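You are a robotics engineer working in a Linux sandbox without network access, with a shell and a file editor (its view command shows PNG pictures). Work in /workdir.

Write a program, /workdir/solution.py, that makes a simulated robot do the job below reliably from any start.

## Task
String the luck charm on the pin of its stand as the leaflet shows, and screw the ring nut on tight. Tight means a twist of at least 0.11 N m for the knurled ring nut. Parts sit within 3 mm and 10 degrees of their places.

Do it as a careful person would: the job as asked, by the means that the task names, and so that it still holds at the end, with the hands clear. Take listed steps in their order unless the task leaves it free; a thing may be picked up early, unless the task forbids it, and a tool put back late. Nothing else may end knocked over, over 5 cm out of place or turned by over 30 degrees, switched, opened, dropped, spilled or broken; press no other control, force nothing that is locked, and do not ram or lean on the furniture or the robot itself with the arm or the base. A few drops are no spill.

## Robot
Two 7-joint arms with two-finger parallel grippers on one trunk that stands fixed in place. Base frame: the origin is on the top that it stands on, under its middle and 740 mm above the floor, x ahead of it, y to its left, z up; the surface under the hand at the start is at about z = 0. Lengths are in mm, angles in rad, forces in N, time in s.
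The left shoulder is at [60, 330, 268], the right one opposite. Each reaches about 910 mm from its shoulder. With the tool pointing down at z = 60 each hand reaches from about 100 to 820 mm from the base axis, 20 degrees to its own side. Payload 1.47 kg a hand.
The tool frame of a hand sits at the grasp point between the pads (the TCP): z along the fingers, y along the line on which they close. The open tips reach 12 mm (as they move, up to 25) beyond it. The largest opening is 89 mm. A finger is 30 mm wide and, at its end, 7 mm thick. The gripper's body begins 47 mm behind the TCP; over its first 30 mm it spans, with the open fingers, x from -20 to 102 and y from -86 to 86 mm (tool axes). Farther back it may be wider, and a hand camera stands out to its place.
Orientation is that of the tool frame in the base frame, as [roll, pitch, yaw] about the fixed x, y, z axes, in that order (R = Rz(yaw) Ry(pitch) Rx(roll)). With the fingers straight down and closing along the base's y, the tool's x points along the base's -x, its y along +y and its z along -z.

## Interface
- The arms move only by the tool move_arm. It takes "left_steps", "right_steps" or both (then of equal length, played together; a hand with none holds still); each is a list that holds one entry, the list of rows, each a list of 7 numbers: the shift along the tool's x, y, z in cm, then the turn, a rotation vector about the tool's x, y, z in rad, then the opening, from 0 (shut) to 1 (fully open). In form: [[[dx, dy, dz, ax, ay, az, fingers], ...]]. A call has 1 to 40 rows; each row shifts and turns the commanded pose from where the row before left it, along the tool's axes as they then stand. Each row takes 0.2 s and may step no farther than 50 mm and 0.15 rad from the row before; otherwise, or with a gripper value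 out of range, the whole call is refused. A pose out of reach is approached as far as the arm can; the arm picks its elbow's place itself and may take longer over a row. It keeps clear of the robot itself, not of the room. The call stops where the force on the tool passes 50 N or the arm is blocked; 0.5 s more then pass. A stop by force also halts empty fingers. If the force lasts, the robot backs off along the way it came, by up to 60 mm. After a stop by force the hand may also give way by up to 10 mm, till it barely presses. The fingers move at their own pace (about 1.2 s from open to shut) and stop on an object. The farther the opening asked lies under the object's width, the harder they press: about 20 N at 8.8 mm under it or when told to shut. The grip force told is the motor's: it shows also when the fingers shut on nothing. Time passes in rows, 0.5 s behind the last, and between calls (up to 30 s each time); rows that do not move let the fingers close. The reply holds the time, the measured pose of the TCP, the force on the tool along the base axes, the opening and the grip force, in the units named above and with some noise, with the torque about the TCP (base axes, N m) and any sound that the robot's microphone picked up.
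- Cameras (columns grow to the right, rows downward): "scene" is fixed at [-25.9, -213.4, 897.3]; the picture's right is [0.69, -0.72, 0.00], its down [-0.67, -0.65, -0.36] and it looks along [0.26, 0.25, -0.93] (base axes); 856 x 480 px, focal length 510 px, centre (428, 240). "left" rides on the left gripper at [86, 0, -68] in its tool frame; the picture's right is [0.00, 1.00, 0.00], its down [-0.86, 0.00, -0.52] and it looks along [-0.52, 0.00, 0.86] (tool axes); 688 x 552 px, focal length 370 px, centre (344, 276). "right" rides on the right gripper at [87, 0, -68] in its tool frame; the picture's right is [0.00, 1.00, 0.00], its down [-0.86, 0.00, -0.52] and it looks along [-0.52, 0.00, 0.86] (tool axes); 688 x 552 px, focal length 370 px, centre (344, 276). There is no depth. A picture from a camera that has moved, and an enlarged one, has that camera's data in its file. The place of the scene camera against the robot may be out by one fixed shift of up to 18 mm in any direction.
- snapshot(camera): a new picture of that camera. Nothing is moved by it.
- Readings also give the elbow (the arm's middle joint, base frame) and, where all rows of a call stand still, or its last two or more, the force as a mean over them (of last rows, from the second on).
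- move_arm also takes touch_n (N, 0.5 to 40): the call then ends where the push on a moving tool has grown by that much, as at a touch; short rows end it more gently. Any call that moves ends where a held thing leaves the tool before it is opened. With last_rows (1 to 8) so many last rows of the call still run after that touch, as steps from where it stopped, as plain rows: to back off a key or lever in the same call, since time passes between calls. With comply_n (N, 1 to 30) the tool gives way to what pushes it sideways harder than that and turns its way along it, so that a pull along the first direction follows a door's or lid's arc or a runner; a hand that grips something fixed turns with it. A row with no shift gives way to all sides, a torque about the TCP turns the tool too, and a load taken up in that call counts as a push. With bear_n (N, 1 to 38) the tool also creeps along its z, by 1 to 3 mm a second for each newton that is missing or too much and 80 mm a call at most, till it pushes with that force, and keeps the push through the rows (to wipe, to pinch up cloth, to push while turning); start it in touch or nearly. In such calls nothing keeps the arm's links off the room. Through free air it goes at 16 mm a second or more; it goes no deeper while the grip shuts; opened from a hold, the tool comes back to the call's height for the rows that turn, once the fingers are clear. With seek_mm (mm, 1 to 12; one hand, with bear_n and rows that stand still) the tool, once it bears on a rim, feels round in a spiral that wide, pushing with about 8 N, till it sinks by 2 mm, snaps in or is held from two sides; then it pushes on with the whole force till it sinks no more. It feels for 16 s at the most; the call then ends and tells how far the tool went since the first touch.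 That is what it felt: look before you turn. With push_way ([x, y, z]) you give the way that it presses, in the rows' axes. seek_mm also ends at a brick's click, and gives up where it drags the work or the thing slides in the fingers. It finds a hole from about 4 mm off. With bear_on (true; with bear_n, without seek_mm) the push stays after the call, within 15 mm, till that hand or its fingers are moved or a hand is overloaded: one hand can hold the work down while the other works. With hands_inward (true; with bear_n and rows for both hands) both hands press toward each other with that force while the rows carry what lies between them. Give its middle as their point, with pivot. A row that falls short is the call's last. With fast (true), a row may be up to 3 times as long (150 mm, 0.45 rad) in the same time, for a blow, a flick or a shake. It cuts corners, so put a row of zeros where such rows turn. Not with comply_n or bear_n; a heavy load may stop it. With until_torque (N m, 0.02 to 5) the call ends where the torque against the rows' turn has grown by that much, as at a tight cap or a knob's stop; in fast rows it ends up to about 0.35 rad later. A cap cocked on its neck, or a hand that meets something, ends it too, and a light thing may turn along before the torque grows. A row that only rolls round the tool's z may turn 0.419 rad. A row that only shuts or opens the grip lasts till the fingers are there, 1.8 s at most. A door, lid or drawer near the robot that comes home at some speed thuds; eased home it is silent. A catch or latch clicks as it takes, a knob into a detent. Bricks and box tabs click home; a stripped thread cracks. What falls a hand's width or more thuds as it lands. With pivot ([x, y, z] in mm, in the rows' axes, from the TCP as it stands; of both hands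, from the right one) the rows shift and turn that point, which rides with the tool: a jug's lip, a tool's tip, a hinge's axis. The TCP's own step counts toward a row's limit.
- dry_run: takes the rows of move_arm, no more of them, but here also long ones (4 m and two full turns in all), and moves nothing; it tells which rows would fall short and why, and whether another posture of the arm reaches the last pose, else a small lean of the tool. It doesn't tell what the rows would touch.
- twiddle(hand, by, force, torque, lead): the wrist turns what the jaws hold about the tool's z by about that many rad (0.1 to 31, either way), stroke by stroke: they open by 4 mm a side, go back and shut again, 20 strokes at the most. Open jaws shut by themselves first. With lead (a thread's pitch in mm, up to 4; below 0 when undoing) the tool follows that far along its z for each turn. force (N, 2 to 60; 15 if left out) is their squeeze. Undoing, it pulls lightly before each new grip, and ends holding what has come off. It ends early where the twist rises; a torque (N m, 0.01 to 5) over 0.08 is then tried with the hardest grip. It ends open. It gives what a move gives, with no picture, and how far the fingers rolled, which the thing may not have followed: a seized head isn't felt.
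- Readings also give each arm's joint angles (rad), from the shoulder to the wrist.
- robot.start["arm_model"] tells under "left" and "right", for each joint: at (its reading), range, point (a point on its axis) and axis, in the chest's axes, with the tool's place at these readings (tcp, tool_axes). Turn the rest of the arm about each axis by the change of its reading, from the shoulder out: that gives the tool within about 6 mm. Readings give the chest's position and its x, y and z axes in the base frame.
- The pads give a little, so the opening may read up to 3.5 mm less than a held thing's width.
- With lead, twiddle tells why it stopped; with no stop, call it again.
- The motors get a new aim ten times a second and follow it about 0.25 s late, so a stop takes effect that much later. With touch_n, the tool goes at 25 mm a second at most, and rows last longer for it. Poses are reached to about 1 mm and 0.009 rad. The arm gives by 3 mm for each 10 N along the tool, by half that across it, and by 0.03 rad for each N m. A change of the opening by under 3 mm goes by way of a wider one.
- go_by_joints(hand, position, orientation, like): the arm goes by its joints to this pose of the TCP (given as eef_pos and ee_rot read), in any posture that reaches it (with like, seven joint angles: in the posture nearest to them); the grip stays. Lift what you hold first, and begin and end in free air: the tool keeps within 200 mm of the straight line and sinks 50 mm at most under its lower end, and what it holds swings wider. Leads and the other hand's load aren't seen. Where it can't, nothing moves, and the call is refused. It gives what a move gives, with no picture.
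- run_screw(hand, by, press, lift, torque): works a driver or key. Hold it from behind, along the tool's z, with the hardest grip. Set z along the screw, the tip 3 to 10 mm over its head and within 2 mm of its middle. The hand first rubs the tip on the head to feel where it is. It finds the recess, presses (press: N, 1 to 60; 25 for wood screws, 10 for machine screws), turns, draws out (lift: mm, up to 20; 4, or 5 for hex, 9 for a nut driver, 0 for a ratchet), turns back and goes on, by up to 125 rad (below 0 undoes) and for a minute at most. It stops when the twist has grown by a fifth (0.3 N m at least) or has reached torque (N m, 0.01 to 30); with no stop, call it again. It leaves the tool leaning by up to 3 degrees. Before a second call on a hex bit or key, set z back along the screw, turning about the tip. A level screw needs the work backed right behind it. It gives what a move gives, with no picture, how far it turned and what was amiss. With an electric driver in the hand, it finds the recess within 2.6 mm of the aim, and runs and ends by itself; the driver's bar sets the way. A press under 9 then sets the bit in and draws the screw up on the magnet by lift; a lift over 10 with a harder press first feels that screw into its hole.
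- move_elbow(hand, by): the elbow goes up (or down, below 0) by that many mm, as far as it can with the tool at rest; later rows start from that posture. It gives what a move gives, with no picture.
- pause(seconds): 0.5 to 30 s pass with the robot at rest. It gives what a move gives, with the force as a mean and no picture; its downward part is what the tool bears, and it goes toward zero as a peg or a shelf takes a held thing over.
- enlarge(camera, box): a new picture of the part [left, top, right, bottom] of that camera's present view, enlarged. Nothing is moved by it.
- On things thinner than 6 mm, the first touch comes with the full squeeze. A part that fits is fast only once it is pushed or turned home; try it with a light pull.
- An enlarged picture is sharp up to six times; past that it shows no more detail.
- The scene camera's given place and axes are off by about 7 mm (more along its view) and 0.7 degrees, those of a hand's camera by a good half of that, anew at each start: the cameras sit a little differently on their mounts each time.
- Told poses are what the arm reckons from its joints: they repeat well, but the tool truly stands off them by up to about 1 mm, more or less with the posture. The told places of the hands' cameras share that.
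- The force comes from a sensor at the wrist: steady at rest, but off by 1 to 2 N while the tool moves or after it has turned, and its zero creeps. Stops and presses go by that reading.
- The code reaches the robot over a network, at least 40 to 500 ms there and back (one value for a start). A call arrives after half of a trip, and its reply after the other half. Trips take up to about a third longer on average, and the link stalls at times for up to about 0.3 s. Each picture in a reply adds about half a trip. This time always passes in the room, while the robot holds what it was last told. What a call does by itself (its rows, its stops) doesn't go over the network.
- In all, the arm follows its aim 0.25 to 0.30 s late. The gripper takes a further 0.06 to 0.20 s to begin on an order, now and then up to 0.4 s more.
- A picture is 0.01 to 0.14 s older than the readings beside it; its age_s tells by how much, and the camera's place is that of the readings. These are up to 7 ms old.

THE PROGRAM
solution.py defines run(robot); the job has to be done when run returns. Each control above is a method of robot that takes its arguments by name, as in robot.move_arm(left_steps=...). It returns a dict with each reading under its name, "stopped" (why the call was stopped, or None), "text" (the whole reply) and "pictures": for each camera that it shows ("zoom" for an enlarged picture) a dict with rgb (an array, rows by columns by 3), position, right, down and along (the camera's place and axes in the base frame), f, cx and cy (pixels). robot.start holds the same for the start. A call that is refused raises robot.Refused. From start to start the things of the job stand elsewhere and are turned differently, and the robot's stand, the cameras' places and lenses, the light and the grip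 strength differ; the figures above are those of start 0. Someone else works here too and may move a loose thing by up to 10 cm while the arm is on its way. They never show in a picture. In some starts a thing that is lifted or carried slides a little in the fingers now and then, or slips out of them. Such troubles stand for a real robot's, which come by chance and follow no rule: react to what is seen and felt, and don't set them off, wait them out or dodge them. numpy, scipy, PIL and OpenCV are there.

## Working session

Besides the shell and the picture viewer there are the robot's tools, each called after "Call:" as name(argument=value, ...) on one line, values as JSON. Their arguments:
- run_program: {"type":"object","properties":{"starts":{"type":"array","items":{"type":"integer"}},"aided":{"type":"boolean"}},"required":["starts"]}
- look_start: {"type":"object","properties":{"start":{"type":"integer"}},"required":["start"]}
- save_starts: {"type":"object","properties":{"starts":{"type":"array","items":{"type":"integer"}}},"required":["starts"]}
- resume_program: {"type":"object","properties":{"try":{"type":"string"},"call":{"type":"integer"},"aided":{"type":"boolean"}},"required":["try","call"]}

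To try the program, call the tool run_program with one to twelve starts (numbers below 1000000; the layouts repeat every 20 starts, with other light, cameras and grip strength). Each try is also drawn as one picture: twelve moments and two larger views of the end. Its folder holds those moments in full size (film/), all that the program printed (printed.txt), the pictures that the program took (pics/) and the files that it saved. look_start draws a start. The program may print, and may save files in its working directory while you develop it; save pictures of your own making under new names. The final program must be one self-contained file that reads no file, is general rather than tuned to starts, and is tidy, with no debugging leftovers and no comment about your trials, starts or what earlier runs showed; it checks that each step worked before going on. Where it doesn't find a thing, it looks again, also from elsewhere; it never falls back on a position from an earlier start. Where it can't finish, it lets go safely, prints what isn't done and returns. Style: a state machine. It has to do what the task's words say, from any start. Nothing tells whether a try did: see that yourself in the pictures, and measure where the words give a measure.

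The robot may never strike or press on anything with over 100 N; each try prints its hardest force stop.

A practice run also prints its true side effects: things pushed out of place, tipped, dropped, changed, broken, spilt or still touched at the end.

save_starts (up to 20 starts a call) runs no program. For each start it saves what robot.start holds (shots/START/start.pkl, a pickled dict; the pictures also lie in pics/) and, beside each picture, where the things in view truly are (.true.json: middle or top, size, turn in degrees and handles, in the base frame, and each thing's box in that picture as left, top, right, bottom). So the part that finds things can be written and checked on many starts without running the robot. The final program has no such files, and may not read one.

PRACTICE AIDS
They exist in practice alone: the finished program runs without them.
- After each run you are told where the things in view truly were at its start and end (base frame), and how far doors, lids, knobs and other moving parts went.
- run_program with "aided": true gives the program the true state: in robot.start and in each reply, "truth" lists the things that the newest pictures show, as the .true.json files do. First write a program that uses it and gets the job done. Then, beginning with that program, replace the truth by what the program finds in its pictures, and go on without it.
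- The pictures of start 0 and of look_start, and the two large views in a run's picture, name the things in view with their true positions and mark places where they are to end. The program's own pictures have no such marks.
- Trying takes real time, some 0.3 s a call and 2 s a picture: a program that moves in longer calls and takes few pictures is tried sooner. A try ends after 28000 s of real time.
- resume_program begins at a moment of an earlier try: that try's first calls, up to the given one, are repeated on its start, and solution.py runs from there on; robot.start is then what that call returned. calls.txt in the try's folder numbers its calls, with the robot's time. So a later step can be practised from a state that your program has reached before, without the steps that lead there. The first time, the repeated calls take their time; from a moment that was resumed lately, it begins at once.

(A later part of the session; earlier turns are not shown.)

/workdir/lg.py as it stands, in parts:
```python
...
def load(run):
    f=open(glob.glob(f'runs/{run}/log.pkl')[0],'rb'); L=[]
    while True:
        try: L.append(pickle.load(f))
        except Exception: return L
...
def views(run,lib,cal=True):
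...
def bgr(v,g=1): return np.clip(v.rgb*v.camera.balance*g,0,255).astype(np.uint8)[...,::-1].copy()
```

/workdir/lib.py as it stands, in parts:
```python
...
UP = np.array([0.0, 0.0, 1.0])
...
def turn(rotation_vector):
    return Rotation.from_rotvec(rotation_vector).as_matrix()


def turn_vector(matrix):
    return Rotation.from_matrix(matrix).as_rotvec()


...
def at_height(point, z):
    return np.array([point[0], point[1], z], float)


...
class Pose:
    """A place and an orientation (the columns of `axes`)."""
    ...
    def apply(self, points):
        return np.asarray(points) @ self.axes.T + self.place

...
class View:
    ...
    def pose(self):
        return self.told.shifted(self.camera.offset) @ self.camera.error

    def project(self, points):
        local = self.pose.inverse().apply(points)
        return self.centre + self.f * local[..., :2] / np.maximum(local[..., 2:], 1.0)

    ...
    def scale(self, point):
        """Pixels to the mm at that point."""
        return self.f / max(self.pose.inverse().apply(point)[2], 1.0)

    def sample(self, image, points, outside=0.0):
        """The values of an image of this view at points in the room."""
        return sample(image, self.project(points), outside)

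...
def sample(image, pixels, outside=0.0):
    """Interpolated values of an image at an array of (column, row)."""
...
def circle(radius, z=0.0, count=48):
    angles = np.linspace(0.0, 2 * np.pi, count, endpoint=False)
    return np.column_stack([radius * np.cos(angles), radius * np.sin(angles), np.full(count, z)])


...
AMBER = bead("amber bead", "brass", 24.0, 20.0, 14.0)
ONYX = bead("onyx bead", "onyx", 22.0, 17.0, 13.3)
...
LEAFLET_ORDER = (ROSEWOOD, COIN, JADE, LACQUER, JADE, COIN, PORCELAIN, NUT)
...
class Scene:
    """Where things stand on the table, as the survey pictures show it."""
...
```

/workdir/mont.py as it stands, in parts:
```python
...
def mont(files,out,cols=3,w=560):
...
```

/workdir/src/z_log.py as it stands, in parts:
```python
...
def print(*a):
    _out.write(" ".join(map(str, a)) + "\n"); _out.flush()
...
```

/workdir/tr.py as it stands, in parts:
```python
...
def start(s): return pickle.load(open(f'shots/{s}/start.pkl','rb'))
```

```bash
cd /workdir && grep -n -B9 "^held \[.* 2[34]\.[0-9]*\]" runs/014_start21/out.txt | cut -c1-200 | grep -v enlarge; echo; grep -n -B7 -m1 "left arm fell short" runs/014_start29/out.txt | cut -c1-260;  grep -n -B14 -m1 "Setback.*forearm" runs/014_start29/out.txt | cut -c1-260; grep -n -A12 -m1 "Setback.*forearm" runs/014_start29/out.txt | cut -c1-260
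```

```text
426-   #296 712s move_arm r 2  [254.1, -441.6, 71.8] F [0.2, 0.1, -0.1] T 0.0 w 46.7 0.0 [-0.4 -0.6 -0.   3.1 -0.2  0.7 -1.5] 
427-   #297 715s move_arm r 3 {'touch_n': 7.0} [254.0, -441.4, 35.0] F [0.0, -0.3, 0.1] T 0.0 w 46.7 0.2 [-0.5 -0.4  0.   3.1 -0.2  0.5 -1.4] 
428-   #298 718s move_arm r 11 {'touch_n': 4.0} [254.6, -441.9, 24.7] F [-0.1, -0.3, 0.8] T -0.01 w 46.7 0.1 [-0.5 -0.3 -0.   3.1 -0.3  0.4 -1.4] ["stopped in row 11 (right hand): the force on the too
429-   #299 720s move_arm r 3 {'touch_n': 4.0} [255.0, -441.9, 24.7] F [0.0, 0.7, 1.0] T 0.02 w 46.7 0.4 [-0.5 -0.3 -0.   3.1 -0.3  0.4 -1.4] ["stopped in row 3 (right hand): the force on the tool cha
431-   #301 722s move_arm r 1  [255.5, -442.3, 26.0] F [-0.3, 0.3, 4.0] T 0.0 w 35.5 19.1 [-0.5 -0.3 -0.   3.1 -0.3  0.4 -1.4] 
432-expected [ 9.94 -1.51 24.04] [-0.1  0.  -1. ]
433-   #302 724s move_arm r 8  [255.0, -442.2, 49.9] F [0.1, 0.0, -0.3] T 0.0 w 35.5 18.3 [-0.4 -0.5 -0.   3.1 -0.2  0.5 -1.5] 
435:held [10.52 -0.06 23.59] [-0.1  0.  -1. ] 0.89
--
499-   #342 809s move_arm r 2  [260.5, -499.2, 70.8] F [0.0, -0.2, -0.1] T 0.0 w 46.7 0.1 [-0.7 -0.4 -0.   3.  -0.   0.6 -1.2] 
500-   #343 812s move_arm r 3 {'touch_n': 7.0} [260.7, -499.3, 33.6] F [-0.1, 0.4, 0.1] T 0.01 w 46.7 0.1 [-0.7 -0.2 -0.   3.  -0.   0.4 -1.2] 
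501-   #344 815s move_arm r 11 {'touch_n': 4.0} [261.2, -499.6, 23.5] F [0.0, -0.1, 0.8] T 0.0 w 46.7 0.1 [-0.7 -0.2 -0.   3.  -0.   0.3 -1.2] ["stopped in row 11 (right hand): the force on the tool c
502-   #345 816s move_arm r 3 {'touch_n': 4.0} [261.1, -499.5, 23.6] F [0.1, -0.1, 0.0] T 0.0 w 46.7 0.1 [-0.7 -0.2 -0.   3.  -0.   0.3 -1.2] ["stopped in row 3 (right hand): the force on the tool cha
504-   #347 819s move_arm r 1  [261.5, -500.0, 25.0] F [-0.6, 0.1, 4.0] T 0.0 w 35.8 18.7 [-0.7 -0.2 -0.   3.  -0.   0.4 -1.2] 
505-expected [-0.42 -1.35 23.9 ] [-0. -0. -1.]
506-   #348 821s move_arm r 8  [261.1, -499.5, 48.5] F [0.1, 0.1, -0.2] T 0.0 w 35.8 18.9 [-0.7 -0.3 -0.   3.  -0.   0.5 -1.2] 
508:held [-0.2   0.2  23.55] [ 0.01  0.   -1.  ] 0.88

92-held [ 0.37  0.23 16.51] [ 0.01 -0.   -1.  ] 0.86
93-STATE FIND_PIN brass coin
94-   #59 dry_run  every row is in reach
95-   #60 100s move_arm l 11  [235.3, 49.8, 304.5] F [-0.1, -0.1, -0.3] T 0.0 w 36.1 24.1 [ 0.2 -0.7  0.6  2.3  0.4  1.4 -1.4] 
96-   #61 101s go_by_joints l 0  [200.2, -39.6, 305.1] F [-0.1, 0.2, 0.0] T 0.01 w 36.1 24.1 [ 0.8 -0.3  0.3  2.2  0.2  1.3 -1.3] 
97-   #62 103s go_by_joints l 0  [140.1, -140.5, 305.1] F [0.2, 0.0, -0.3] T 0.02 w 36.1 23.8 [ 1.3 -0.   0.1  1.8  0.   1.3 -1.1] 
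98-   #63 107s move_arm l 12 {'touch_n': 7.0} [139.6, -139.9, 226.1] F [-0.1, 0.1, 0.0] T 0.01 w 36.1 23.8 [ 1.3  0.   0.1  2.  -0.   1.1 -1.1] ['left hand out of reach, approached as far as the arm can: row 4 (row 4: the arm would meet the other arm; short by
99:Setback with the brass coin in FIND_PIN: the left arm fell short of its aim
279-STATE PICK brass coin
280-   #183 326s move_arm r 2  [132.8, -82.9, 71.3] F [0.0, 0.0, 0.2] T 0.0 w 46.5 0.0 [ 0.6 -0.6  0.8  2.9  0.6  0.7 -2.6] 
281-   #184 328s move_arm r 3 {'touch_n': 7.0} [132.7, -82.8, 33.8] F [0.1, 0.0, -0.1] T 0.0 w 46.5 0.0 [ 0.6 -0.4  0.9  3.   0.6  0.5 -2.5] 
282-   #185 331s move_arm r 12 {'touch_n': 4.0} [132.7, -82.4, 23.5] F [0.1, -0.2, 1.0] T 0.0 w 46.5 0.1 [ 0.5 -0.3  0.9  3.   0.6  0.4 -2.5] ["stopped in row 11 (right hand): the force on the tool changed by as much as was asked; the commanded pose now lies o
283-   #186 332s move_arm r 3 {'touch_n': 4.0} [132.6, -82.3, 23.5] F [-0.2, -0.4, 1.4] T 0.0 w 46.5 0.1 [ 0.5 -0.3  0.9  3.   0.6  0.4 -2.5] ["stopped in row 3 (right hand): the force on the tool changed by as much as was asked; the commanded pose now lies on
284-   #187 enlarge {'camera': 'right'} 
285-   #188 334s move_arm r 1  [132.8, -81.4, 25.0] F [-0.7, -0.3, 4.0] T 0.0 w 36.1 24.1 [ 0.5 -0.3  0.9  3.   0.6  0.4 -2.5] 
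286-expected [ 0.5 -1.5 23.9] [-0. -0. -1.]
287-   #189 336s move_arm r 8  [132.6, -82.2, 48.8] F [0.2, -0.1, -0.4] T 0.0 w 36.1 24.0 [ 0.6 -0.4  0.8  3.   0.6  0.6 -2.5] 
288-   #190 enlarge {'camera': 'right'} 
289-held [ 1.02  0.07 23.13] [ 0. -0. -1.] 0.86
290-STATE FIND_PIN brass coin
291-   #191 dry_run  every row is in reach
292-   #192 340s move_arm r 12  [131.6, -83.9, 169.7] F [-0.3, -0.3, -0.2] T 0.0 w 36.1 24.0 [ 0.6 -0.9  0.7  2.8  0.5  1.2 -2.6] ['the right forearm leant on something, up to 63 N', 'stopped in row 7 (right hand): the arm was blocked (forearm on something out
293:Setback with the brass coin in FIND_PIN: the right arm was stopped in row 7 (right hand): the arm was blocked (forearm on something outside); the commanded pose is now the measured one
293:Setback with the brass coin in FIND_PIN: the right arm was stopped in row 7 (right hand): the arm was blocked (forearm on something outside); the commanded pose is now the measured one
294-STATE RECOVER brass coin
295-   #193 343s pause r 0 {'seconds': 2.0} [131.5, -83.9, 169.7] F [-0.1, -0.1, 0.0] T 0.0 w 36.1 24.0 [ 0.6 -0.9  0.7  2.8  0.5  1.2 -2.6] 
296-   #194 344s move_arm r 7  [130.0, -85.4, 210.3] F [0.1, 0.0, -0.1] T 0.01 w 36.1 24.3 [ 0.6 -0.9  0.6  2.7  0.5  1.3 -2.6] ['the right forearm leant on something, up to 52 N', 'stopped in row 4 (right hand): the arm was blocked; the commanded pose is now 
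297-Setback with the brass coin in RECOVER: the right arm was stopped in row 4 (right hand): the arm was blocked; the commanded pose is now the measured one
298-STATE RECOVER brass coin
299-   #195 347s pause r 0 {'seconds': 2.0} [130.3, -85.6, 210.6] F [-0.2, 0.2, -0.3] T 0.0 w 36.1 24.1 [ 0.6 -0.9  0.6  2.7  0.5  1.3 -2.6] 
300-   #196 349s move_arm r 5  [130.9, -85.9, 229.7] F [0.0, 0.1, -0.2] T 0.0 w 36.1 23.9 [ 0.5 -0.9  0.6  2.6  0.5  1.4 -2.6] ['the right forearm leant on something, up to 72 N', 'stopped in row 3 (right hand): the arm was blocked (forearm on something outsid
301-Setback with the brass coin in RECOVER: the right arm was stopped in row 3 (right hand): the arm was blocked (forearm on something outside); the commanded pose is now the measured one
302-STATE RECOVER brass coin
303-   #197 352s pause r 0 {'seconds': 2.0} [130.9, -85.9, 229.7] F [-0.1, 0.1, -0.2] T 0.0 w 25.5 0.2 [ 0.5 -0.9  0.6  2.6  0.5  1.4 -2.6] ['heard: thud']
304-   #198 353s move_arm r 1  [130.9, -85.9, 229.7] F [0.0, 0.2, 0.0] T 0.0 w 46.5 0.0 [ 0.5 -0.9  0.6  2.6  0.5  1.4 -2.6] 
305-   #199 355s move_arm r 5  [131.0, -86.8, 305.3] F [0.2, 0.0, 0.0] T 0.0 w 46.7 0.1 [ 0.5 -0.9  0.5  2.4  0.4  1.6 -2.6] 
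```

```bash
cd /workdir && python3 -c "
import lg,glob,numpy as np
L=lg.load('014_start29')
for i in list(range(176,196)):
    n,k,r,t=L[i]
    if 'right_elbow' in r and n not in('enlarge','snapshot'): print(i,n,r['right_eef_pos'],r['right_elbow'],r['right_joint angles'])
for run in sorted(glob.glob('runs/01[0124]*')):
    L=lg.load(run[5:]); o=[]
    for h,s in(('right',-1),('left',1)):
        e=[(s*r[h+'_elbow'][1],t,r[h+'_eef_pos']) for n,k,r,t in L[6:] if h+'_elbow' in r]
        x=min(r[h+'_elbow'][0] for n,k,r,t in L[6:] if h+'_elbow' in r)
        o+=[h[0],'start',L[0][2][h+'_elbow'][1],max(e),x]
    print(run[5:],*o)
"; grep -l "leant" runs/*/out.txt; python3 -c "
import pickle
for s in range(20):
    d=pickle.load(open(f'/workdir/shots/{s}/start.pkl','rb')); print(s,d['right_elbow'],d['left_elbow'],end=' | ')
"
```

```text
176 move_arm [135.9, -79.4, 246.6] [-182.0, -357.1, 439.2] [0.251, -1.089, 0.709, 2.571, 0.614, 1.546, -2.793]
177 move_arm [135.9, -79.9, 186.5] [-186.1, -360.0, 434.2] [0.278, -1.096, 0.833, 2.712, 0.728, 1.403, -2.81]
179 move_arm [137.7, -80.2, 187.0] [-112.1, -419.0, 493.9] [0.625, -0.852, 0.579, 2.745, 0.457, 1.203, -2.548]
180 move_arm [133.5, -84.5, 76.9] [-68.9, -381.1, 531.0] [0.646, -0.597, 0.773, 2.946, 0.618, 0.745, -2.559]
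183 move_arm [132.8, -82.9, 71.3] [-63.0, -375.1, 535.1] [0.641, -0.565, 0.789, 2.946, 0.621, 0.712, -2.553]
184 move_arm [132.7, -82.8, 33.8] [-21.0, -334.0, 554.9] [0.576, -0.353, 0.885, 2.965, 0.607, 0.483, -2.525]
185 move_arm [132.7, -82.4, 23.5] [-5.0, -321.1, 557.9] [0.545, -0.284, 0.913, 2.969, 0.581, 0.412, -2.506]
186 move_arm [132.6, -82.3, 23.5] [-5.0, -321.1, 557.9] [0.545, -0.284, 0.913, 2.969, 0.581, 0.412, -2.506]
188 move_arm [132.8, -81.4, 25.0] [-7.1, -322.2, 558.0] [0.548, -0.29, 0.909, 2.967, 0.585, 0.419, -2.51]
189 move_arm [132.6, -82.2, 48.8] [-37.9, -352.0, 548.0] [0.618, -0.438, 0.834, 2.958, 0.611, 0.576, -2.531]
192 move_arm [131.6, -83.9, 169.7] [-124.9, -412.9, 486.0] [0.581, -0.881, 0.661, 2.782, 0.529, 1.192, -2.585]
193 pause [131.5, -83.9, 169.7] [-124.9, -412.9, 486.0] [0.583, -0.881, 0.661, 2.782, 0.527, 1.192, -2.583]
194 move_arm [130.0, -85.4, 210.3] [-127.9, -415.9, 481.9] [0.572, -0.909, 0.595, 2.683, 0.461, 1.332, -2.574]
195 pause [130.3, -85.6, 210.6] [-127.9, -415.9, 481.9] [0.571, -0.909, 0.593, 2.683, 0.459, 1.333, -2.574]
010_start0 r start -495.0 (382.9, '', [303.2, -123.1, 304.7]) -147.8 l start 356.0 (276.8, '', [249.6, 559.9, 304.7]) 18.0
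010_start12 r start -539.0 (391.9, 'CARRY ring nut', [261.1, -91.9, 262.0]) -147.0 l start 337.9 (349.1, 'SURVEY rosewood bead', [350.2, 230.0, 304.9]) -145.9
010_start14 r start -174.0 (354.0, 'APPROACH ring nut', [313.8, -258.1, 304.8]) -149.0 l start 314.0 (350.2, 'THREAD ring nut', [300.4, 329.8, 305.3]) -147.0
010_start17 r start -314.2 (349.1, 'SURVEY rosewood bead', [299.6, -330.1, 304.7]) -147.1 l start 372.9 (358.9, 'TIGHTEN ring nut', [309.1, 46.3, 228.1]) -147.2
010_start18 r start -470.2 (354.9, 'PICK ring nut', [307.0, -188.3, 305.0]) -146.0 l start 344.1 (348.1, 'SURVEY rosewood bead', [350.4, 230.0, 304.9]) -146.1
010_start2 r start -490.1 (353.8, 'CARRY ring nut', [240.6, 8.8, 261.0]) -147.0 l start 347.1 (349.1, 'SURVEY rosewood bead', [350.1, 230.0, 305.0]) -147.0
011_start20 r start -469.9 (395.9, 'FIND_PIN brass coin', [211.5, -55.5, 258.4]) -174.0 l start 345.0 (360.0, 'APPROACH lacquer bead', [286.2, 222.4, 247.4]) -147.1
011_start21 r start -252.9 (393.8, 'FIND_PIN jade disc', [176.3, -100.4, 253.9]) -161.0 l start 283.8 (365.2, 'APPROACH lacquer bead', [264.4, 264.8, 188.9]) -149.1
011_start24 r start -469.8 (401.0, 'FIND_PIN ring nut', [221.0, -72.7, 265.4]) -158.1 l start 423.0 (412.2, 'FIND_PIN rosewood bead', [204.6, 208.2, 305.3]) -182.0
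011_start27 r start -268.0 (401.1, 'FIND_PIN jade disc', [140.5, -147.1, 254.2]) -203.9 l start 325.0 (370.1, 'FIND_PIN porcelain bead', [305.4, 47.8, 305.2]) -145.0
011_start29 r start -341.0 (349.3, 'SURVEY rosewood bead', [299.9, -329.6, 304.6]) -146.1 l start 520.0 (318.0, 'SURVEY rosewood bead', [300.1, 330.1, 305.0]) -64.0
011_start30 r start -490.1 (514.1, 'FIND_PIN ring nut', [138.6, -202.1, 305.5]) -166.9 l start 335.1 (394.9, 'FIND_PIN lacquer bead', [267.3, 185.9, 305.4]) -163.0
012_start21 r start -252.9 (386.0, 'WITHDRAW ring nut', [210.9, -60.5, 230.9]) -161.1 l start 283.8 (349.2, 'WITHDRAW ring nut', [300.0, 329.9, 305.0]) -146.0
012_start24 r start -469.8 (401.0, 'FIND_PIN ring nut', [220.2, -71.8, 264.8]) -146.0 l start 423.0 (349.0, 'WITHDRAW ring nut', [299.7, 330.2, 305.2]) -145.9
012_start27 r start -268.0 (419.1, 'WITHDRAW ring nut', [188.8, -124.8, 229.9]) -203.9 l start 325.0 (349.1, 'SURVEY rosewood bead', [319.9, 120.4, 304.5]) -146.1
014_start21 r start -252.9 (364.0, 'FIND_PIN brass coin', [235.9, -272.6, 197.7]) -151.1 l start 283.8 (350.1, 'SURVEY brass coin', [300.5, 329.5, 305.2]) -147.1
014_start24 r start -469.8 (361.9, 'FIND_PIN brass coin', [234.0, -222.1, 304.8]) -160.1 l start 423.0 (350.2, 'PICK brass coin', [300.0, 330.3, 305.1]) -146.9
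014_start29 r start -341.0 (419.0, 'APPROACH brass coin', [137.7, -80.2, 187.0]) -190.1 l start 520.0 (356.1, 'FIND_PIN brass coin', [200.2, -39.6, 305.1]) -147.0
runs/006_start2/out.txt
runs/014_start29/out.txt
0 [56.1, -495.0, 515.0] [48.0, 356.0, 564.1] | 1 [70.0, -251.2, 555.0] [65.0, 317.9, 565.1] | 2 [123.0, -490.1, 511.0] [58.1, 347.1, 565.1] | 3 [28.0, -526.0, 490.0] [76.8, 339.9, 565.0] | 4 [77.0, -460.1, 535.1] [49.8, 354.1, 565.2] | 5 [-12.9, -169.2, 506.9] [158.0, 252.9, 538.0] | 6 [76.1, -463.0, 534.0] [37.0, 414.0, 553.2] | 7 [44.0, -251.0, 555.1] [116.1, 263.9, 552.9] | 8 [9.9, -188.9, 524.9] [58.1, 331.9, 566.1] | 9 [45.0, -361.1, 563.9] [42.1, 568.0, 445.9] | 10 [19.2, -188.1, 526.1] [56.9, 324.0, 565.9] | 11 [-10.1, -202.9, 527.9] [147.0, 271.9, 546.9] | 12 [21.0, -539.0, 477.1] [60.0, 337.9, 566.0] | 13 [4.9, -196.8, 529.0] [101.0, 288.0, 559.9] | 14 [80.0, -174.0, 521.0] [61.1, 314.0, 565.0] | 15 [-10.0, -202.0, 527.0] [148.0, 263.9, 544.2] | 16 [92.9, -309.1, 563.1] [60.1, 311.1, 564.9] | 17 [91.1, -314.2, 564.1] [29.1, 372.9, 561.1] | 18 [73.0, -470.2, 530.0] [61.0, 344.1, 565.0] | 19 [33.9, -516.1, 499.0] [59.2, 322.9, 566.1] | 
```

```bash
cd /workdir && cat > t_stand.py <<'E'
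import lg,lib,mont,cv2,numpy as np
from lib import *
ims=[]
for run in ('011_start21','011_start30'):
    L,A,V=lg.views(run,lib)
    T=[t for t in L[0][2]['truth'] if 'stand' in t['name']][0]
    P=Pose(at_height(T['centre'],0),turn(np.radians(T['yaw'])*UP))
    n=0
    for v in [v for v in V if v.kind=='snapshot'][:12]:
        c=v.project(P.place+70*UP)
        if not(60<c[0]<630 and 50<c[1]<400) or n>=3: continue
        n+=1
        k=2.6/v.scale(P.place+70*UP)
        im=cv2.warpAffine(np.uint8(np.sqrt(lg.bgr(v)*255.)),np.array([[k,0,344-k*c[0]],[0,k,276-k*c[1]]]),(688,552),flags=cv2.INTER_CUBIC)
        for p in ([0,0,20],[0,0,50],[0,0,118],[0,45,20],[0,45,110],[0,45,118]):
            q=(v.project(P.apply(p))-c)*k+[344,276]; cv2.circle(im,tuple(q.round().astype(int).tolist()),3,(255,0,255),-1)
        ims.append(im)
mont.mont(ims,'v/m.png',3,600)
E
python3 t_stand.py
```

```text
(no output)
```

View /workdir/v/m.png

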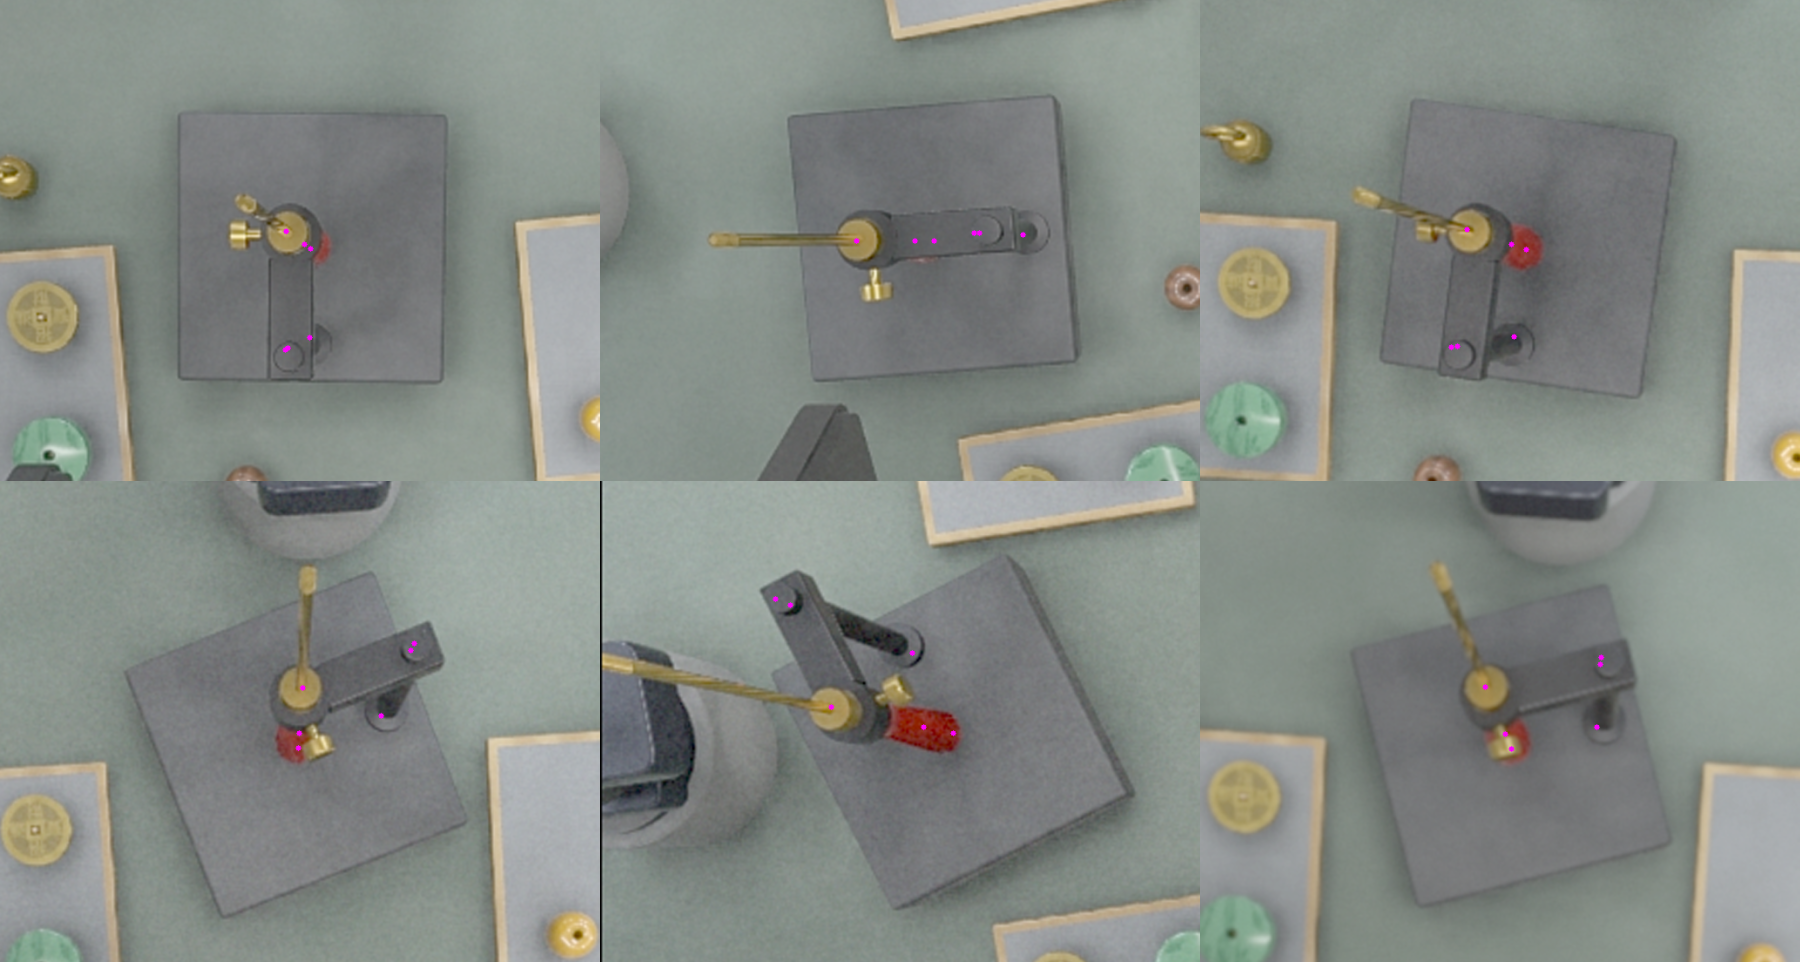

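```bash
cd /workdir && cat > t_stand.py <<'E'
import lg,lib,mont,cv2,numpy as np,glob
from lib import *
lib.DEBUG=lambda *a:0
for run in sorted(glob.glob('runs/01[014]*')):
    try: L,A,V=lg.views(run[5:],lib)
    except Exception as e: print(run,e); continue
    S=[v for v in V if v.kind=='snapshot'][:12]
    if len(set(v.hand for v in S))<2: continue
    T=[t for t in L[0][2]['truth'] if 'stand' in t['name']][0]
    sc=Scene(S,LEAFLET_ORDER+(AMBER,ONYX)); o=[]
    for q in range(4):
        P=sc.stand.pose@Pose(np.zeros(3),turn(q*np.pi/2*UP))
        post=P.apply([[0,48,z] for z in range(25,100,5)])
        d=np.nanmean([v.sample(np.where(v.fingers,np.nan,v.darkness+np.log(v.mat_value)),post,np.nan) for v in S])
        o.append((round((np.degrees(turn_vector(P.axes)[2])-T['yaw']+20)%360-20),round(float(d),2)))
    print(run,sorted(o))
E
python3 t_stand.py
```

```text
runs/010_start12 [(0, 1.12), (90, 0.26), (180, 0.22), (270, 0.31)]
runs/010_start14 [(0, 0.97), (90, 0.26), (180, 0.2), (270, 0.3)]
runs/010_start17 [(-2, 1.16), (88, 0.08), (178, 0.02), (268, 0.07)]
runs/010_start18 [(0, 1.13), (90, 0.29), (180, 0.18), (270, 0.2)]
runs/010_start2 [(1, 0.97), (91, 0.24), (181, 0.22), (271, 0.21)]
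runs/011_start20 [(-1, 1.05), (89, 0.28), (179, 0.16), (269, 0.33)]
runs/011_start21 [(0, 1.19), (90, 0.47), (180, 0.19), (270, 0.33)]
runs/011_start24 [(-1, 1.09), (89, 0.27), (179, 0.34), (269, 0.41)]
runs/011_start27 [(0, 1.23), (90, 0.32), (180, 0.04), (270, 0.28)]
runs/011_start30 [(1, 1.34), (91, 0.27), (181, 0.3), (271, 0.29)]
runs/014_start21 [(0, 1.19), (90, 0.47), (180, 0.19), (270, 0.34)]
runs/014_start24 [(-1, 1.08), (89, 0.26), (179, 0.34), (269, 0.41)]
runs/014_start29 [(0, 1.29), (90, 0.23), (180, 0.05), (270, 0.11)]
```

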